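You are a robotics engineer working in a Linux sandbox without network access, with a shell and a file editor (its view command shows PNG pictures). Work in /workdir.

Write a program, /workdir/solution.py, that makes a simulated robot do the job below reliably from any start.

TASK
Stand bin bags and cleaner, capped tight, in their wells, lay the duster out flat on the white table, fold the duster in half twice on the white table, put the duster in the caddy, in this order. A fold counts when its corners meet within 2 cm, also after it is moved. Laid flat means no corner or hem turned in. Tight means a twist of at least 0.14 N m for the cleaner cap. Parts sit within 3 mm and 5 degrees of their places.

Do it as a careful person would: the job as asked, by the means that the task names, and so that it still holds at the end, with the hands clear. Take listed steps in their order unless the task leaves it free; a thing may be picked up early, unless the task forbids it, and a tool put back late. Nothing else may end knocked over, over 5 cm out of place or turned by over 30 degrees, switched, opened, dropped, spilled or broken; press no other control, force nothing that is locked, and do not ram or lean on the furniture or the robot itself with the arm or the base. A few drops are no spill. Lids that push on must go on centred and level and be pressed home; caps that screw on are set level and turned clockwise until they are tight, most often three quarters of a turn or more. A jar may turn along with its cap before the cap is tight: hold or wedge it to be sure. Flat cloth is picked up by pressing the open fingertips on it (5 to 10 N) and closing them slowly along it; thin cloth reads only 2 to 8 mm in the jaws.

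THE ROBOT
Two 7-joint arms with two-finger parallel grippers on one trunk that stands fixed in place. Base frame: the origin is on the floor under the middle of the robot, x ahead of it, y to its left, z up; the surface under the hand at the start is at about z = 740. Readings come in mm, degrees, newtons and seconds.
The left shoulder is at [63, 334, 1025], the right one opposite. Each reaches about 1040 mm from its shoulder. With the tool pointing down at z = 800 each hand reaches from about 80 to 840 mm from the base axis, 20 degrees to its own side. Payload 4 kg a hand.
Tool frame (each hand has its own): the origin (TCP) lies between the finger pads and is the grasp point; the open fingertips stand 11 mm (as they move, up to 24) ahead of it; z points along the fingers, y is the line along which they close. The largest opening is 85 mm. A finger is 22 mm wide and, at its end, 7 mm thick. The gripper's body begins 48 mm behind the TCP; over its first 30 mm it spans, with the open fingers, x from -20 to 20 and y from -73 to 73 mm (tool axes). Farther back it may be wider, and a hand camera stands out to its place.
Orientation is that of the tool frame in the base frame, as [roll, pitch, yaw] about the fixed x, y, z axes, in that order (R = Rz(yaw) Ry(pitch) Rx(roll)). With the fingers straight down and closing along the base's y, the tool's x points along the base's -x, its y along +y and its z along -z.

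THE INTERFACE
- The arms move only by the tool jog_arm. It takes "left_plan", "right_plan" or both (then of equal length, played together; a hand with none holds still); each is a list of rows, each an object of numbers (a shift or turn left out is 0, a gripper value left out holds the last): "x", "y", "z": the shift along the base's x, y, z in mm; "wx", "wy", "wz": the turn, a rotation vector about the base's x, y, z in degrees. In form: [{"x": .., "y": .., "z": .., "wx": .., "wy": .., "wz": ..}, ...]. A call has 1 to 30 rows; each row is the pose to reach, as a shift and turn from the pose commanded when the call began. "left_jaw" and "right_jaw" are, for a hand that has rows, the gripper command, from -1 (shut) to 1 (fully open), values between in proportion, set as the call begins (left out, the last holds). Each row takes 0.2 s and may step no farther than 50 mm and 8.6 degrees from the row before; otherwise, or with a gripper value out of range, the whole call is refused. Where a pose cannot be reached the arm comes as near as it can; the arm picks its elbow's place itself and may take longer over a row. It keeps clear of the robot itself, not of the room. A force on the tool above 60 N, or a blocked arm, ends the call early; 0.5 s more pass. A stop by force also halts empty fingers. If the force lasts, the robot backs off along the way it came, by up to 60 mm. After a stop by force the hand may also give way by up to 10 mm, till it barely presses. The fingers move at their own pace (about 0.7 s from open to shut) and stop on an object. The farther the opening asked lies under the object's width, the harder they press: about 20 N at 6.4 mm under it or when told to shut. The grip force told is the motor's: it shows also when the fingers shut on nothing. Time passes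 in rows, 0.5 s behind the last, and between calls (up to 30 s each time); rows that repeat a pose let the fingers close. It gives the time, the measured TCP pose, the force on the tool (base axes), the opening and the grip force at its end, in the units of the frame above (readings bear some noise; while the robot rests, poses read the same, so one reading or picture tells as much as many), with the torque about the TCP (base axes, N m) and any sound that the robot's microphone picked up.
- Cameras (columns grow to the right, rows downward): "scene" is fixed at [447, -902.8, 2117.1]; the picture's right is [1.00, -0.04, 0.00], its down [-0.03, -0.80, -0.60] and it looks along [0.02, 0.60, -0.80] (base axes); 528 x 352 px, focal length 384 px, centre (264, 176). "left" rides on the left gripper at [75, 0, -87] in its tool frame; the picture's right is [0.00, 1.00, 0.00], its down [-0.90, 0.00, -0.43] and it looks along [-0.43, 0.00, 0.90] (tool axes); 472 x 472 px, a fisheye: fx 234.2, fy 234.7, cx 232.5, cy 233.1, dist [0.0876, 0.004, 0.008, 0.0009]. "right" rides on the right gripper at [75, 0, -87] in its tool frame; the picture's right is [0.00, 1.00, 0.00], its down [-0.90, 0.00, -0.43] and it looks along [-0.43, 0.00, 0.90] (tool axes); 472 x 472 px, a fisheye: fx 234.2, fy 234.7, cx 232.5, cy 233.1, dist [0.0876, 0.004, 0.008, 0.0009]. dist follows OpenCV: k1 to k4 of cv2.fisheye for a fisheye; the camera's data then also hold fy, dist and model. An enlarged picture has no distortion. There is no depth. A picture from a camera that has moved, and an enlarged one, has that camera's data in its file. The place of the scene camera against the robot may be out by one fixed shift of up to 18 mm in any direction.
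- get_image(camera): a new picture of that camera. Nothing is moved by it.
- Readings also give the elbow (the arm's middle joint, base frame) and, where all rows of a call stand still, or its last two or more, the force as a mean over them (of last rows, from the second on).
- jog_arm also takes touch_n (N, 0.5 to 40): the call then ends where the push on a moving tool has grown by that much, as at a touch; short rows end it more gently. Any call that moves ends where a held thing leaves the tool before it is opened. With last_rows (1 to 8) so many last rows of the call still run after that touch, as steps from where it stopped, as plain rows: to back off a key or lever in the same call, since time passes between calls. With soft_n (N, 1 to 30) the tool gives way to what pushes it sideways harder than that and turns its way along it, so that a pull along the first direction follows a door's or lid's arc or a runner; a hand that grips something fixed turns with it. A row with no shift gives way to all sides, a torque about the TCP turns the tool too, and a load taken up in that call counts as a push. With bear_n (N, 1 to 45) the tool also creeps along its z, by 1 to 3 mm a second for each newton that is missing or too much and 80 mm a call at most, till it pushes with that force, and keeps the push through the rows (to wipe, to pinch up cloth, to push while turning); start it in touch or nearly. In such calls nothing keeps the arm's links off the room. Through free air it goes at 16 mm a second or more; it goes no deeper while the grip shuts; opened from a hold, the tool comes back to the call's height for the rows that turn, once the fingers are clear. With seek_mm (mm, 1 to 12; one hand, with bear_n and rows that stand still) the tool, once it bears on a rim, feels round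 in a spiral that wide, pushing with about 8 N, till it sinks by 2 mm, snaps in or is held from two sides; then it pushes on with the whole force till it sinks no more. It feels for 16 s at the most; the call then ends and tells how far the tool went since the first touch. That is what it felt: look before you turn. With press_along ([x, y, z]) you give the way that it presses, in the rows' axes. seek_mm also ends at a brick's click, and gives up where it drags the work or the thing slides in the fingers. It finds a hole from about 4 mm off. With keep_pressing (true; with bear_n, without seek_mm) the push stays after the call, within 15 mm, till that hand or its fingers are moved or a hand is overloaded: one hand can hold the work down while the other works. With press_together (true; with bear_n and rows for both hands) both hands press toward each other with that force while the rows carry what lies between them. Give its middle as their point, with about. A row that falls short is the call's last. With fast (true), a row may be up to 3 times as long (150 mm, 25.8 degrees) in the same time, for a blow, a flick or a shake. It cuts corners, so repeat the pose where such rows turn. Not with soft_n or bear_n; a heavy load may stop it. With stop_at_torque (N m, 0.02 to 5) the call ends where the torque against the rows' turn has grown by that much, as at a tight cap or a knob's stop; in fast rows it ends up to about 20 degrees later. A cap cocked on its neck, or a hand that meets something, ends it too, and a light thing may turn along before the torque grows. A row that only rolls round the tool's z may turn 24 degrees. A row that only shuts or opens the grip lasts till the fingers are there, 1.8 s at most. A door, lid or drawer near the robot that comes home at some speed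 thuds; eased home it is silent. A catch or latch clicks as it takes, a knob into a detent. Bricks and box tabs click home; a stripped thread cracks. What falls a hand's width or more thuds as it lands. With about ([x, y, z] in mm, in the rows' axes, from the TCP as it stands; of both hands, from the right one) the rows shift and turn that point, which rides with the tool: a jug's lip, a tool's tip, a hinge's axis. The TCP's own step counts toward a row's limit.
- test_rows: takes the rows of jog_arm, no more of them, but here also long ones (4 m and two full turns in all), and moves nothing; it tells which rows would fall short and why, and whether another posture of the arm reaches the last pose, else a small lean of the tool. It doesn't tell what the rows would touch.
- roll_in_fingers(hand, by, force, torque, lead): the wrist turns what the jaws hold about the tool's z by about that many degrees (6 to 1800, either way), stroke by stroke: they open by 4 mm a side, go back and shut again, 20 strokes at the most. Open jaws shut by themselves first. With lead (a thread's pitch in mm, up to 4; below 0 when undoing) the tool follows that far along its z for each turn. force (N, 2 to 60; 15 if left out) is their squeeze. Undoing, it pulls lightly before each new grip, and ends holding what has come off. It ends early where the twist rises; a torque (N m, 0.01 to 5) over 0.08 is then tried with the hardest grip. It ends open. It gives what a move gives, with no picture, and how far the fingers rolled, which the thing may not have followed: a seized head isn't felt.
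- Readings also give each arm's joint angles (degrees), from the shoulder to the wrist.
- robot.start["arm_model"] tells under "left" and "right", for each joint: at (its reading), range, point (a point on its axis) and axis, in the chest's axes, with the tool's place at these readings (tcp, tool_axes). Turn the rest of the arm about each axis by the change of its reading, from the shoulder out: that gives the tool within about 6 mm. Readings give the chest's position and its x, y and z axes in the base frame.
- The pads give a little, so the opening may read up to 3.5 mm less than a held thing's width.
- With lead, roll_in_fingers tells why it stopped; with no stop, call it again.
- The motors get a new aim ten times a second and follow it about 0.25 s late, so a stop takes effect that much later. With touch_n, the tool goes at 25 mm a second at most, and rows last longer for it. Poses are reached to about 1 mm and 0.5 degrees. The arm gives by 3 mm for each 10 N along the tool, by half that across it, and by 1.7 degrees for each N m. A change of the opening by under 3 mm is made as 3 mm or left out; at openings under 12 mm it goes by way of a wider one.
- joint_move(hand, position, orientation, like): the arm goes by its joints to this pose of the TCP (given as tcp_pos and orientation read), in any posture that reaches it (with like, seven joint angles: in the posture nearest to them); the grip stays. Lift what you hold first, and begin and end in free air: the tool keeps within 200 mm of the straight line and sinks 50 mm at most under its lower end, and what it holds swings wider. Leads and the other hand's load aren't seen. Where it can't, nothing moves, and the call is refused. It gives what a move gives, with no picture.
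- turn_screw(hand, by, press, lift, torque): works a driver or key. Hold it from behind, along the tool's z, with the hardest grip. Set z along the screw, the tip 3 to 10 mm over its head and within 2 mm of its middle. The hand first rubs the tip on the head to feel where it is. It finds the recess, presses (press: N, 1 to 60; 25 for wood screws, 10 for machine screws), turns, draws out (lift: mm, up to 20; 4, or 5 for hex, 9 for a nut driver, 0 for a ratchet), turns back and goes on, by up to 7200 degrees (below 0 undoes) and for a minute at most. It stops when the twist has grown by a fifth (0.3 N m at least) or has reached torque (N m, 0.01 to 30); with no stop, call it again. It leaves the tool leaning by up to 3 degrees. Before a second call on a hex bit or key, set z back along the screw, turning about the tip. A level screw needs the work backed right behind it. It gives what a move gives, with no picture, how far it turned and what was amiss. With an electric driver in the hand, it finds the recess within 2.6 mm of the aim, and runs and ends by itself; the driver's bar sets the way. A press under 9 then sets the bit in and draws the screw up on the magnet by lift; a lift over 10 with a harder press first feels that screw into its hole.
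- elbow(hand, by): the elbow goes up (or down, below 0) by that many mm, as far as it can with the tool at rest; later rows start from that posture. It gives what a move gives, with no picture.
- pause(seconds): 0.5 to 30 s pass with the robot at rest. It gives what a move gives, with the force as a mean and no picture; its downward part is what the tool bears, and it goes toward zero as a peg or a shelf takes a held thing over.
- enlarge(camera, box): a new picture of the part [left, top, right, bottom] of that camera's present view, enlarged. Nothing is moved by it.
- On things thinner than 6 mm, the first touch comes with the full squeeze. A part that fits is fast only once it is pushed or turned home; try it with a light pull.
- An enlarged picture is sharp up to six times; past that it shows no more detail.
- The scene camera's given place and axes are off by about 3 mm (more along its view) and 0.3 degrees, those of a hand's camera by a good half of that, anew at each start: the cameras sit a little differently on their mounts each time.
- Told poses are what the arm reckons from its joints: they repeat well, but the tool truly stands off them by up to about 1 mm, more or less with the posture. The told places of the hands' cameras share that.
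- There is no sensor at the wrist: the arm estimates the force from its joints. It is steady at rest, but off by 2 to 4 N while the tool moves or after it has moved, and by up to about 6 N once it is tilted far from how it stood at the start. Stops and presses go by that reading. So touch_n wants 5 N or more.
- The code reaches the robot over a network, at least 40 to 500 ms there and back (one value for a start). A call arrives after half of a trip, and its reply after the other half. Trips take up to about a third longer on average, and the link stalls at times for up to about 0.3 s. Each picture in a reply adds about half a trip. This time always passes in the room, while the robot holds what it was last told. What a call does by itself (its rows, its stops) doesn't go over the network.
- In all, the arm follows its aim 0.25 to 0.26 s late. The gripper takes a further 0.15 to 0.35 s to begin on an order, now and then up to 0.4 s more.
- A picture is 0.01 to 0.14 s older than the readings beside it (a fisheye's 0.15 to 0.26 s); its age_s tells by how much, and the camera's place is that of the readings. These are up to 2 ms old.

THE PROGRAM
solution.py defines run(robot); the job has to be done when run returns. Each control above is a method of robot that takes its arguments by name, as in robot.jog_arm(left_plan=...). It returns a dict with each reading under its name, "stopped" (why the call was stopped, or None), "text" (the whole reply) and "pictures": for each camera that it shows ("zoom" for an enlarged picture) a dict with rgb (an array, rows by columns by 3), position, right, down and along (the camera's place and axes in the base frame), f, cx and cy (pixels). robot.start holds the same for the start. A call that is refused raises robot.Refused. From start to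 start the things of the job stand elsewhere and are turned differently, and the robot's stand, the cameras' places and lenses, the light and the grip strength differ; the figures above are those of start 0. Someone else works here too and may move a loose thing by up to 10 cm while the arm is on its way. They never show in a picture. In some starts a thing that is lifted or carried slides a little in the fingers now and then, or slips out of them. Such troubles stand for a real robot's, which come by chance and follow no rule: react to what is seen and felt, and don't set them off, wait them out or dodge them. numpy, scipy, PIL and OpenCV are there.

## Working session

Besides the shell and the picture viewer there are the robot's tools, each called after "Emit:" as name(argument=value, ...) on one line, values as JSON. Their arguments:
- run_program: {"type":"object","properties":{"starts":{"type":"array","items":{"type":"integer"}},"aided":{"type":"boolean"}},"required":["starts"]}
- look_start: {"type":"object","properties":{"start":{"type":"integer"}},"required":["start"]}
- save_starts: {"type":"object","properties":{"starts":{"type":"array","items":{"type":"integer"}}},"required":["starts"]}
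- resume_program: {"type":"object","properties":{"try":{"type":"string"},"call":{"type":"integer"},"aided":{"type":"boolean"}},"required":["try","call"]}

Start 0 reads:
t: 0.0
left_tcp_pos: [540.5, 318.6, 1000.0]
left_orientation: [-180.0, 0.1, 180.0]
left_wrist_force: [0.0, 0.0, 0.0]
left_ft_torque: [0.0, 0.0, 0.0]
left_opening: 85.1
left_grip_force: 0.0
left_joint angles: [37.1, 34.5, 61.6, 83.8, -30.4, 79.6, -154.4]
left_elbow: [258.8, 190.0, 1368.8]
right_tcp_pos: [444.3, -118.4, 1075.9]
right_orientation: [-180.0, 0.0, 180.0]
right_wrist_force: [0.0, 0.0, 0.0]
right_ft_torque: [0.0, 0.0, 0.0]
right_opening: 85.1
right_grip_force: 0.2
right_joint angles: [8.4, 20.2, -29.9, 79.0, 10.0, 83.3, 142.2]
right_elbow: [201.9, -315.0, 1421.1]
chest position: [-0.0, 0.2, 1024.6]
chest axes: [[1.0, 0.0, 0.0], [0.0, 1.0, 0.0], [0.0, 0.0, 1.0]]
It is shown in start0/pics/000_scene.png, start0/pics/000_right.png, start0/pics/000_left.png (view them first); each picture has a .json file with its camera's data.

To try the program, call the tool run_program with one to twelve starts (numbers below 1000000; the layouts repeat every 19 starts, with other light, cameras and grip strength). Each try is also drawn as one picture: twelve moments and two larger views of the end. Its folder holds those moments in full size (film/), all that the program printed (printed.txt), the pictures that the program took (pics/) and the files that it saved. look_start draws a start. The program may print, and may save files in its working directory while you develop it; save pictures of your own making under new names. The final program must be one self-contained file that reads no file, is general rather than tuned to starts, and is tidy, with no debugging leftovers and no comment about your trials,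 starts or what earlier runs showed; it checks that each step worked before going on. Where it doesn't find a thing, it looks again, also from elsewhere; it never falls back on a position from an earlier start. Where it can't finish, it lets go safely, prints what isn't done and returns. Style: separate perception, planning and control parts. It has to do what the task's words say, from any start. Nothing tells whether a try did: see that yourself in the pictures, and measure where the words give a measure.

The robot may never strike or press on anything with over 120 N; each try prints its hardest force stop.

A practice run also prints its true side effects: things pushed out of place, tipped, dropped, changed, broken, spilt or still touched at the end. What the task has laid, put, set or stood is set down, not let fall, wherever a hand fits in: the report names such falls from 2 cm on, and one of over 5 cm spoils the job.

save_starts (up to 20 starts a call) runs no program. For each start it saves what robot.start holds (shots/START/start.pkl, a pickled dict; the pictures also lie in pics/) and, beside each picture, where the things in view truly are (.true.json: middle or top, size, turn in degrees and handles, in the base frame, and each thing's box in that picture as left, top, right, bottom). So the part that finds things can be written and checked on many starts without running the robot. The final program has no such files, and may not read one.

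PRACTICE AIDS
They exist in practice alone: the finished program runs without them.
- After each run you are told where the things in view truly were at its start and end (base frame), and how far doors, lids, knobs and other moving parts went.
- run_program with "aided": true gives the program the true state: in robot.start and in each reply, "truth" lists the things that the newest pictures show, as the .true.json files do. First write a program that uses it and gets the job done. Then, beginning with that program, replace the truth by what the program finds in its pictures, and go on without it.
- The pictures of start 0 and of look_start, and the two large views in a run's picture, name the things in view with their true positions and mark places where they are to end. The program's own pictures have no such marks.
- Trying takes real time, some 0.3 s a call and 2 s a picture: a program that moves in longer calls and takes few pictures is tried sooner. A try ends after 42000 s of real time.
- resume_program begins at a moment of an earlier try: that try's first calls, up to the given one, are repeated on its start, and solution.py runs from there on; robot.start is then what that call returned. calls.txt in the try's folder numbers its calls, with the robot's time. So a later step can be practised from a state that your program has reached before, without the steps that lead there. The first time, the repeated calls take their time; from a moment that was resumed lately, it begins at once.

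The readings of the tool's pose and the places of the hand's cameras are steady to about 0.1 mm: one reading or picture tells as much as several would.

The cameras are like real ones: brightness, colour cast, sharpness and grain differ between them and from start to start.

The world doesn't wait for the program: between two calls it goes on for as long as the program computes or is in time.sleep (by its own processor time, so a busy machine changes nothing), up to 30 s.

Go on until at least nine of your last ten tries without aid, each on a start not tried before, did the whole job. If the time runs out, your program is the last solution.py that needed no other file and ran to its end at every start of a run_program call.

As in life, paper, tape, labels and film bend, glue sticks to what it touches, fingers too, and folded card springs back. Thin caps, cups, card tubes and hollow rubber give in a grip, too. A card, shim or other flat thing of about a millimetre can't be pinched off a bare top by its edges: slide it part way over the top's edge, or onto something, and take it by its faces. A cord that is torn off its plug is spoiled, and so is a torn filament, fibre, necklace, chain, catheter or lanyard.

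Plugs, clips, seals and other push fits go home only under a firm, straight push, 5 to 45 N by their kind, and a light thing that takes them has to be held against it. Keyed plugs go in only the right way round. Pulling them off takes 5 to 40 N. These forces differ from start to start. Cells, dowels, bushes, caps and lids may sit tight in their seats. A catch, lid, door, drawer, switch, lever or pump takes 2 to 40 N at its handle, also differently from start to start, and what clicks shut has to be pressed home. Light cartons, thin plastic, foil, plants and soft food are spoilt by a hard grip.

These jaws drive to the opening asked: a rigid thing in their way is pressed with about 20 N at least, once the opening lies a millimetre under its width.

```bash
cd /workdir; ls -laR . | head -50; cat start0/pics/*.json; nproc; free -g; python3 -c "import sys; print(sys.version)"; pip list 2>/dev/null
```

```text
.:
total 16
drwxr-xr-x  4 agent agent 4096 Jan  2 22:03 .
drwxr-xr-x 22 root  root  4096 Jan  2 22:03 ..
drwxr-xr-x  2 agent agent 4096 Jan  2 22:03 pics
drwxr-xr-x  3 agent agent 4096 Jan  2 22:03 start0

./pics:
total 8
drwxr-xr-x 2 agent agent 4096 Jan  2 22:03 .
drwxr-xr-x 4 agent agent 4096 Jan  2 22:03 ..

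./start0:
total 12
drwxr-xr-x 3 agent agent 4096 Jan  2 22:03 .
drwxr-xr-x 4 agent agent 4096 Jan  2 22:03 ..
drwxr-xr-x 2 agent agent 4096 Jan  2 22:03 pics

./start0/pics:
total 828
drwxr-xr-x 2 agent agent   4096 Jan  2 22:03 .
drwxr-xr-x 3 agent agent   4096 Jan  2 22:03 ..
-rw-r--r-- 1 agent agent    265 Jan  1  1970 000_left.json
-rw-r--r-- 1 agent agent 317257 Jan  1  1970 000_left.png
-rw-r--r-- 1 agent agent    263 Jan  1  1970 000_right.json
-rw-r--r-- 1 agent agent 265178 Jan  1  1970 000_right.png
-rw-r--r-- 1 agent agent    197 Jan  1  1970 000_scene.json
-rw-r--r-- 1 agent agent 239325 Jan  1  1970 000_scene.png
{"position": [464.3, 318.0, 1087.3], "right": [-0.0004, 1.0, 0.0012], "down": [0.902, -0.0002, 0.4318], "along": [0.4318, 0.0012, -0.902], "f": 234.2, "cx": 232.5, "cy": 233.1, "fy": 234.7, "dist": [0.0876, 0.004, 0.008, 0.0009], "model": "fisheye", "age_s": 0.186}{"position": [369.9, -118.3, 1163.6], "right": [-0.001, 1.0, 0.0], "down": [0.9026, 0.0009, 0.4303], "along": [0.4303, 0.0005, -0.9026], "f": 234.2, "cx": 232.5, "cy": 233.1, "fy": 234.7, "dist": [0.0876, 0.004, 0.008, 0.0009], "model": "fisheye", "age_s": 0.225}{"position": [447.0, -902.8, 2117.1], "right": [0.9992, -0.0409, 0.0], "down": [-0.0326, -0.7961, -0.6043], "along": [0.0247, 0.6038, -0.7968], "f": 384.1, "cx": 264.0, "cy": 176.0, "age_s": 0.034}2
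               total        used        free      shared  buff/cache   available
Mem:               3           0           3           0           0           3
Swap:              0           0           0
3.13.15 (main, Aug  5 2026, 12:25:43) [GCC 15.3.0]
```

View /workdir/start0/pics/000_scene.png

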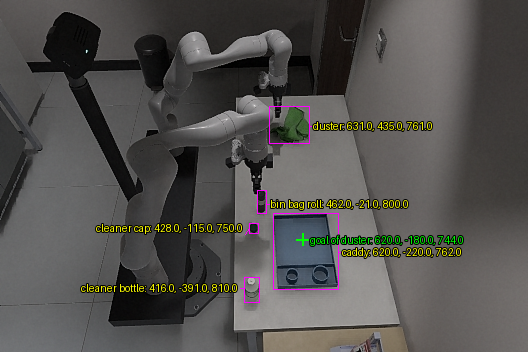

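View /workdir/start0/pics/000_right.png

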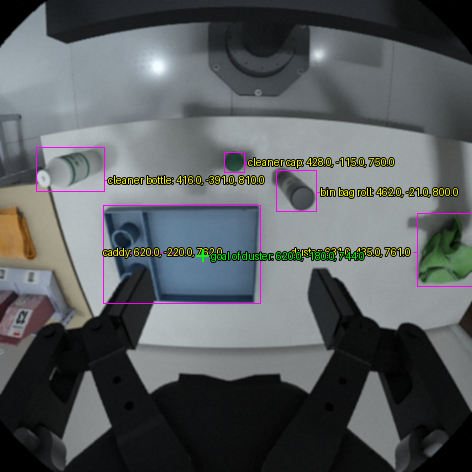

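View /workdir/start0/pics/000_left.png

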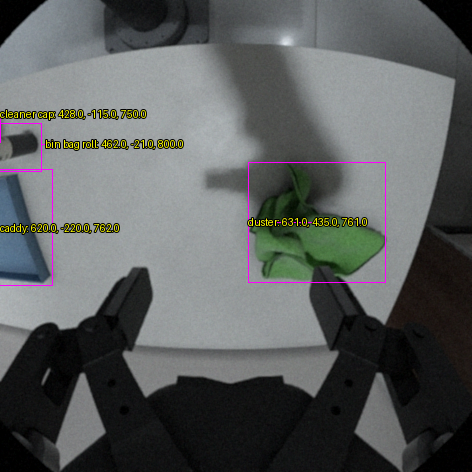

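Emit:
save_starts(starts=[0,1,2,3,4,5,6,7,8,9,10,11,12,13,14,15,16,17,18])

```text
shots/0: start.pkl, pics/000_scene.true.json, pics/000_right.true.json, pics/000_left.true.json
shots/1: start.pkl, pics/000_scene.true.json, pics/000_right.true.json, pics/000_left.true.json
shots/2: start.pkl, pics/000_scene.true.json, pics/000_right.true.json, pics/000_left.true.json
shots/3: start.pkl, pics/000_scene.true.json, pics/000_right.true.json, pics/000_left.true.json
shots/4: start.pkl, pics/000_scene.true.json, pics/000_right.true.json, pics/000_left.true.json
shots/5: start.pkl, pics/000_scene.true.json, pics/000_right.true.json, pics/000_left.true.json
shots/6: start.pkl, pics/000_scene.true.json, pics/000_right.true.json, pics/000_left.true.json
shots/7: start.pkl, pics/000_scene.true.json, pics/000_right.true.json, pics/000_left.true.json
shots/8: start.pkl, pics/000_scene.true.json, pics/000_right.true.json, pics/000_left.true.json
shots/9: start.pkl, pics/000_scene.true.json, pics/000_right.true.json, pics/000_left.true.json
shots/10: start.pkl, pics/000_scene.true.json, pics/000_right.true.json, pics/000_left.true.json
shots/11: start.pkl, pics/000_scene.true.json, pics/000_right.true.json, pics/000_left.true.json
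shots/12: start.pkl, pics/000_scene.true.json, pics/000_right.true.json, pics/000_left.true.json
shots/13: start.pkl, pics/000_scene.true.json, pics/000_right.true.json, pics/000_left.true.json
shots/14: start.pkl, pics/000_scene.true.json, pics/000_right.true.json, pics/000_left.true.json
shots/15: start.pkl, pics/000_scene.true.json, pics/000_right.true.json, pics/000_left.true.json
shots/16: start.pkl, pics/000_scene.true.json, pics/000_right.true.json, pics/000_left.true.json
shots/17: start.pkl, pics/000_scene.true.json, pics/000_right.true.json, pics/000_left.true.json
shots/18: start.pkl, pics/000_scene.true.json, pics/000_right.true.json, pics/000_left.true.json
```

```bash
cd /workdir; python3 -c "
import numpy, scipy, PIL, cv2
print(numpy.__version__, scipy.__version__, PIL.__version__, cv2.__version__)
import pkgutil
print(sorted(m.name for m in pkgutil.iter_modules() if not m.name.startswith('_')))
"; which gcc g++ cc
```

```text
2.3.5 1.16.1 12.3.0 4.12.0
['OpenGL', 'PIL', 'abc', 'absl', 'antigravity', 'argparse', 'array', 'ast', 'asyncio', 'base64', 'bdb', 'binascii', 'bisect', 'bz2', 'cProfile', 'calendar', 'cmath', 'cmd', 'code', 'codecs', 'codeop', 'collections', 'colorsys', 'compileall', 'concurrent', 'configparser', 'contextlib', 'contextvars', 'copy', 'copyreg', 'csv', 'ctypes', 'curses', 'cv2', 'dataclasses', 'datetime', 'dbm', 'decimal', 'difflib', 'dis', 'doctest', 'email', 'encodings', 'ensurepip', 'enum', 'etils', 'fcntl', 'filecmp', 'fileinput', 'fnmatch', 'fractions', 'fsspec', 'ftplib', 'functools', 'genericpath', 'getopt', 'getpass', 'gettext', 'glfw', 'glob', 'graphlib', 'grp', 'gzip', 'hashlib', 'heapq', 'hmac', 'html', 'http', 'idlelib', 'imaplib', 'importlib', 'importlib_resources', 'inspect', 'io', 'ipaddress', 'json', 'keyword', 'linecache',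 'locale', 'logging', 'lzma', 'mailbox', 'math', 'mimetypes', 'mmap', 'modulefinder', 'mujoco', 'multiprocessing', 'netrc', 'ntpath', 'nturl2path', 'numbers', 'numpy', 'opcode', 'operator', 'optparse', 'os', 'pathlib', 'pdb', 'pickle', 'pickletools', 'pkgutil', 'platform', 'plistlib', 'poplib', 'posixpath', 'pprint', 'profile', 'pstats', 'pty', 'py_compile', 'pyclbr', 'pydoc', 'pydoc_data', 'pyexpat', 'queue', 'quopri', 'random', 're', 'readline', 'reprlib', 'resource', 'rlcompleter', 'robot_link', 'runpy', 'sched', 'scipy', 'secrets', 'select', 'selectors', 'shelve', 'shlex', 'shutil', 'signal', 'site', 'smtplib', 'socket', 'socketserver', 'sqlite3', 'sre_compile', 'sre_constants', 'sre_parse', 'ssl', 'stat', 'statistics', 'string', 'stringprep', 'struct', 'subprocess', 'symtable', 'sysconfig', 'syslog', 'tabnanny', 'tarfile', 'tempfile', 'termios', 'test', 'textwrap', 'this', 'threading', 'timeit', 'tkinter', 'token', 'tokenize', 'tomllib', 'trace', 'traceback', 'tracemalloc', 'tty', 'turtle', 'turtledemo', 'types', 'typing', 'typing_extensions', 'unicodedata', 'unittest', 'urllib', 'uuid', 'venv', 'warnings', 'wave', 'weakref', 'webbrowser', 'wsgiref', 'xml', 'xmlrpc', 'xxlimited', 'xxlimited_35', 'xxsubtype', 'zipapp', 'zipfile', 'zipimport', 'zipp', 'zlib', 'zoneinfo']which: no gcc in (/usr/local/sbin:/usr/local/bin:/usr/sbin:/usr/bin:/sbin:/bin)
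which: no g++ in (/usr/local/sbin:/usr/local/bin:/usr/sbin:/usr/bin:/sbin:/bin)
which: no cc in (/usr/local/sbin:/usr/local/bin:/usr/sbin:/usr/bin:/sbin:/bin)
```

```bash
cd /workdir; ls shots/0 shots/0/pics; cat shots/0/pics/000_scene.true.json; echo; cat shots/0/pics/000_right.true.json; echo; python3 -c "
import pickle
d=pickle.load(open('shots/0/start.pkl','rb'))
for k,v in d.items():
    if k=='pictures':
        for c,p in v.items(): print(c,{a:(b if a!='rgb' else b.shape) for a,b in p.items()})
    else: print(k,':',v)
"
```

```text
shots/0:
pics
start.pkl

shots/0/pics:
000_left.json
000_left.png
000_left.true.json
000_right.json
000_right.png
000_right.true.json
000_scene.json
000_scene.png
000_scene.true.json
{"time_s": 0.0, "things": [{"name": "cleaner bottle", "centre": [416.0, -391.0, 810.0], "size": [50.0, 50.0, 140.0], "yaw": 164.0, "tilt": 0, "foot_top_z": [740.0, 880.0], "box": [244, 277, 259, 302]}, {"name": "bin bag roll", "centre": [462.0, -21.0, 800.0], "size": [36.0, 36.0, 120.0], "yaw": -177.0, "tilt": 0, "foot_top_z": [740.0, 860.0], "box": [257, 190, 266, 213]}, {"name": "cleaner cap", "centre": [428.0, -115.0, 750.0], "size": [34.0, 34.0, 21.0], "yaw": 123.0, "tilt": 0, "foot_top_z": [740.0, 761.0], "box": [249, 223, 258, 233]}, {"name": "duster", "centre": [631.0, 435.0, 761.0], "corners": [[515.0, 393.0, 761.0], [697.0, 369.0, 753.0], [690.0, 542.0, 769.0], [634.0, 586.0, 746.0]], "top_z": 802.0, "own_corners": [[515.0, 393.0, 761.0], [624.0, 345.0, 748.0], [640.0, 396.0, 794.0], [670.0, 582.0, 743.0]], "lies_open": 0.31, "box": [269, 106, 309, 143]}, {"name": "white table", "top": [640.0, 90.0, 740.0], "size": [1180.0, 560.0], "yaw": -90.0}, {"name": "caddy", "top": [620.0, -180.0, 744.0], "size": [214.0, 214.0], "yaw": -90.0}, {"name": "caddy",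 "centre": [620.0, -220.0, 762.0], "size": [300.0, 220.0, 45.0], "yaw": -90.0, "tilt": 0, "foot_top_z": [740.0, 785.0], "box": [273, 213, 338, 289]}]}
{"time_s": 0.0, "things": [{"name": "cleaner bottle", "centre": [416.0, -391.0, 810.0], "size": [50.0, 50.0, 140.0], "yaw": 164.0, "tilt": 0, "foot_top_z": [740.0, 880.0], "box": [36, 147, 104, 191]}, {"name": "bin bag roll", "centre": [462.0, -21.0, 800.0], "size": [36.0, 36.0, 120.0], "yaw": -177.0, "tilt": 0, "foot_top_z": [740.0, 860.0], "box": [276, 170, 316, 211]}, {"name": "cleaner cap", "centre": [428.0, -115.0, 750.0], "size": [34.0, 34.0, 21.0], "yaw": 123.0, "tilt": 0, "foot_top_z": [740.0, 761.0], "box": [224, 152, 244, 172]}, {"name": "duster", "centre": [631.0, 435.0, 761.0], "corners": [[515.0, 393.0, 761.0], [697.0, 369.0, 753.0], [690.0, 542.0, 769.0], [634.0, 586.0, 746.0]], "top_z": 802.0, "own_corners": [[515.0, 393.0, 761.0], [624.0, 345.0, 748.0], [640.0, 396.0, 794.0], [670.0, 582.0, 743.0]], "lies_open": 0.31, "box": [417, 213, 485, 286]}, {"name": "white table", "top": [640.0, 90.0, 740.0], "size": [1180.0, 560.0], "yaw": -90.0}, {"name": "caddy", "top": [620.0, -180.0, 744.0], "size": [214.0, 214.0], "yaw": -90.0}, {"name": "caddy", "centre": [620.0, -220.0, 762.0], "size": [300.0, 220.0, 45.0], "yaw": -90.0, "tilt": 0, "foot_top_z": [740.0, 785.0], "box": [103, 205, 260, 303]}]}
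stopped : None
text : t: 0.0
left_tcp_pos: [540.5, 318.6, 1000.0]
left_orientation: [-180.0, 0.1, 180.0]
left_wrist_force: [0.0, 0.0, 0.0]
left_ft_torque: [0.0, 0.0, 0.0]
left_opening: 85.1
left_grip_force: 0.0
left_joint angles: [37.1, 34.5, 61.6, 83.8, -30.4, 79.6, -154.4]
left_elbow: [258.8, 190.0, 1368.8]
right_tcp_pos: [444.3, -118.4, 1075.9]
right_orientation: [-180.0, 0.0, 180.0]
right_wrist_force: [0.0, 0.0, 0.0]
right_ft_torque: [0.0, 0.0, 0.0]
right_opening: 85.1
right_grip_force: 0.2
right_joint angles: [8.4, 20.2, -29.9, 79.0, 10.0, 83.3, 142.2]
right_elbow: [201.9, -315.0, 1421.1]
chest position: [-0.0, 0.2, 1024.6]
chest axes: [[1.0, 0.0, 0.0], [0.0, 1.0, 0.0], [0.0, 0.0, 1.0]]
t : 0.0
left_tcp_pos : [540.5, 318.6, 1000.0]
left_orientation : [-180.0, 0.1, 180.0]
left_wrist_force : [0.0, 0.0, 0.0]
left_ft_torque : [0.0, 0.0, 0.0]
left_opening : 85.1
left_grip_force : 0.0
left_joint angles : [37.1, 34.5, 61.6, 83.8, -30.4, 79.6, -154.4]
left_elbow : [258.8, 190.0, 1368.8]
right_tcp_pos : [444.3, -118.4, 1075.9]
right_orientation : [-180.0, 0.0, 180.0]
right_wrist_force : [0.0, 0.0, 0.0]
right_ft_torque : [0.0, 0.0, 0.0]
right_opening : 85.1
right_grip_force : 0.2
right_joint angles : [8.4, 20.2, -29.9, 79.0, 10.0, 83.3, 142.2]
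right_elbow : [201.9, -315.0, 1421.1]
chest position : [-0.0, 0.2, 1024.6]
chest axes : [[1.0, 0.0, 0.0], [0.0, 1.0, 0.0], [0.0, 0.0, 1.0]]
scene {'position': array([ 447. , -902.8, 2117.1]), 'right': array([ 0.9992, -0.0409,  0.    ]), 'down': array([-0.0326, -0.7961, -0.6043]), 'along': array([ 0.0247,  0.6038, -0.7968]), 'f': 384.1, 'cx': 264.0, 'cy': 176.0, 'age_s': 0.034, 'rgb': (352, 528, 3)}
right {'position': array([ 369.9, -118.3, 1163.6]), 'right': array([-0.001,  1.   ,  0.   ]), 'down': array([9.026e-01, 9.000e-04, 4.303e-01]), 'along': array([ 4.303e-01,  5.000e-04, -9.026e-01]), 'f': 234.2, 'cx': 232.5, 'cy': 233.1, 'fy': 234.7, 'dist': array([0.0876, 0.004 , 0.008 , 0.0009]), 'model': 'fisheye', 'age_s': 0.225, 'rgb': (472, 472, 3)}
left {'position': array([ 464.3,  318. , 1087.3]), 'right': array([-4.0e-04,  1.0e+00,  1.2e-03]), 'down': array([ 9.020e-01, -2.000e-04,  4.318e-01]), 'along': array([ 0.4318,  0.0012, -0.902 ]), 'f': 234.2, 'cx': 232.5, 'cy': 233.1, 'fy': 234.7, 'dist': array([0.0876, 0.004 , 0.008 , 0.0009]), 'model': 'fisheye', 'age_s': 0.186, 'rgb': (472, 472, 3)}
arm_model : {'left': {'at': [37.11, 34.46, 61.57, 83.76, -30.38, 79.65, -154.45], 'range': [[-175.0, 175.0], [-126.0, 126.0], [-175.0, 175.0], [2.0, 145.0], [-175.0, 175.0], [-117.0, 117.0], [-175.0, 175.0]], 'point': [[60.0, 330.0, -128.4], [63.2, 334.3, 0.0], [162.0, 267.5, 173.5], [258.8, 190.5, 343.7], [445.7, 273.8, 303.4], [539.8, 318.6, 284.6], [540.1, 318.6, 117.1]], 'axis': [[0.0, 0.0, -1.0], [0.6034, 0.7974, 0.0], [0.4513, -0.3415, 0.8245], [-0.2909, 0.8171, 0.4977], [0.8877, 0.4246, -0.1781], [-0.4315, 0.9021, 0.0001], [0.0014, 0.0008, -1.0]], 'slides': [False, False, False, False, False, False, False], 'tcp': [540.3, 318.7, -24.9], 'tool_axes': [[-1.0, -0.0002, -0.0014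], [-0.0002, 1.0, 0.0008], [0.0014, 0.0008, -1.0]]}, 'right': {'at': [8.4, 20.2, -29.86, 79.05, 9.97, 83.34, 142.15], 'range': [[-175.0, 175.0], [-126.0, 126.0], [-175.0, 175.0], [2.0, 145.0], [-175.0, 175.0], [-117.0, 117.0], [-175.0, 175.0]], 'point': [[60.0, -330.0, -128.4], [60.8, -335.3, 0.0], [133.6, -331.0, 197.4], [201.7, -315.4, 396.0], [361.4, -183.2, 372.9], [444.3, -118.4, 360.7], [444.2, -118.3, 193.2]], 'axis': [[0.0, 0.0, 1.0], [-0.1461, 0.9893, 0.0], [-0.3416, -0.0505, -0.9385], [-0.589, 0.7896, 0.1719], [-0.784, -0.6099, 0.1157], [-0.6141, 0.7893, 0.0], [-0.0001, -0.0001, 1.0]], 'slides': [False, False, False, False, False, False, False], 'tcp': [444.2, -118.3, 51.2], 'tool_axes': [[-1.0, -0.0006, -0.0001], [-0.0006, 1.0, 0.0001], [0.0001, 0.0001, -1.0]]}}
```

```bash
cd /workdir; mkdir -p tmp; python3 -c "
import cv2, numpy as np
for name,rng in (('a',range(0,9)),('b',range(9,19))):
    ims=[cv2.imread(f'shots/{i}/pics/000_scene.png') for i in rng]
    for im,i in zip(ims,rng): cv2.putText(im,str(i),(5,25),0,0.9,(0,255,255),2)
    while len(ims)%3: ims.append(np.zeros_like(ims[0]))
    cv2.imwrite(f'tmp/scenes_{name}.png',np.vstack([np.hstack(ims[j:j+3]) for j in range(0,len(ims),3)]))
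"
```

```text
(no output)
```

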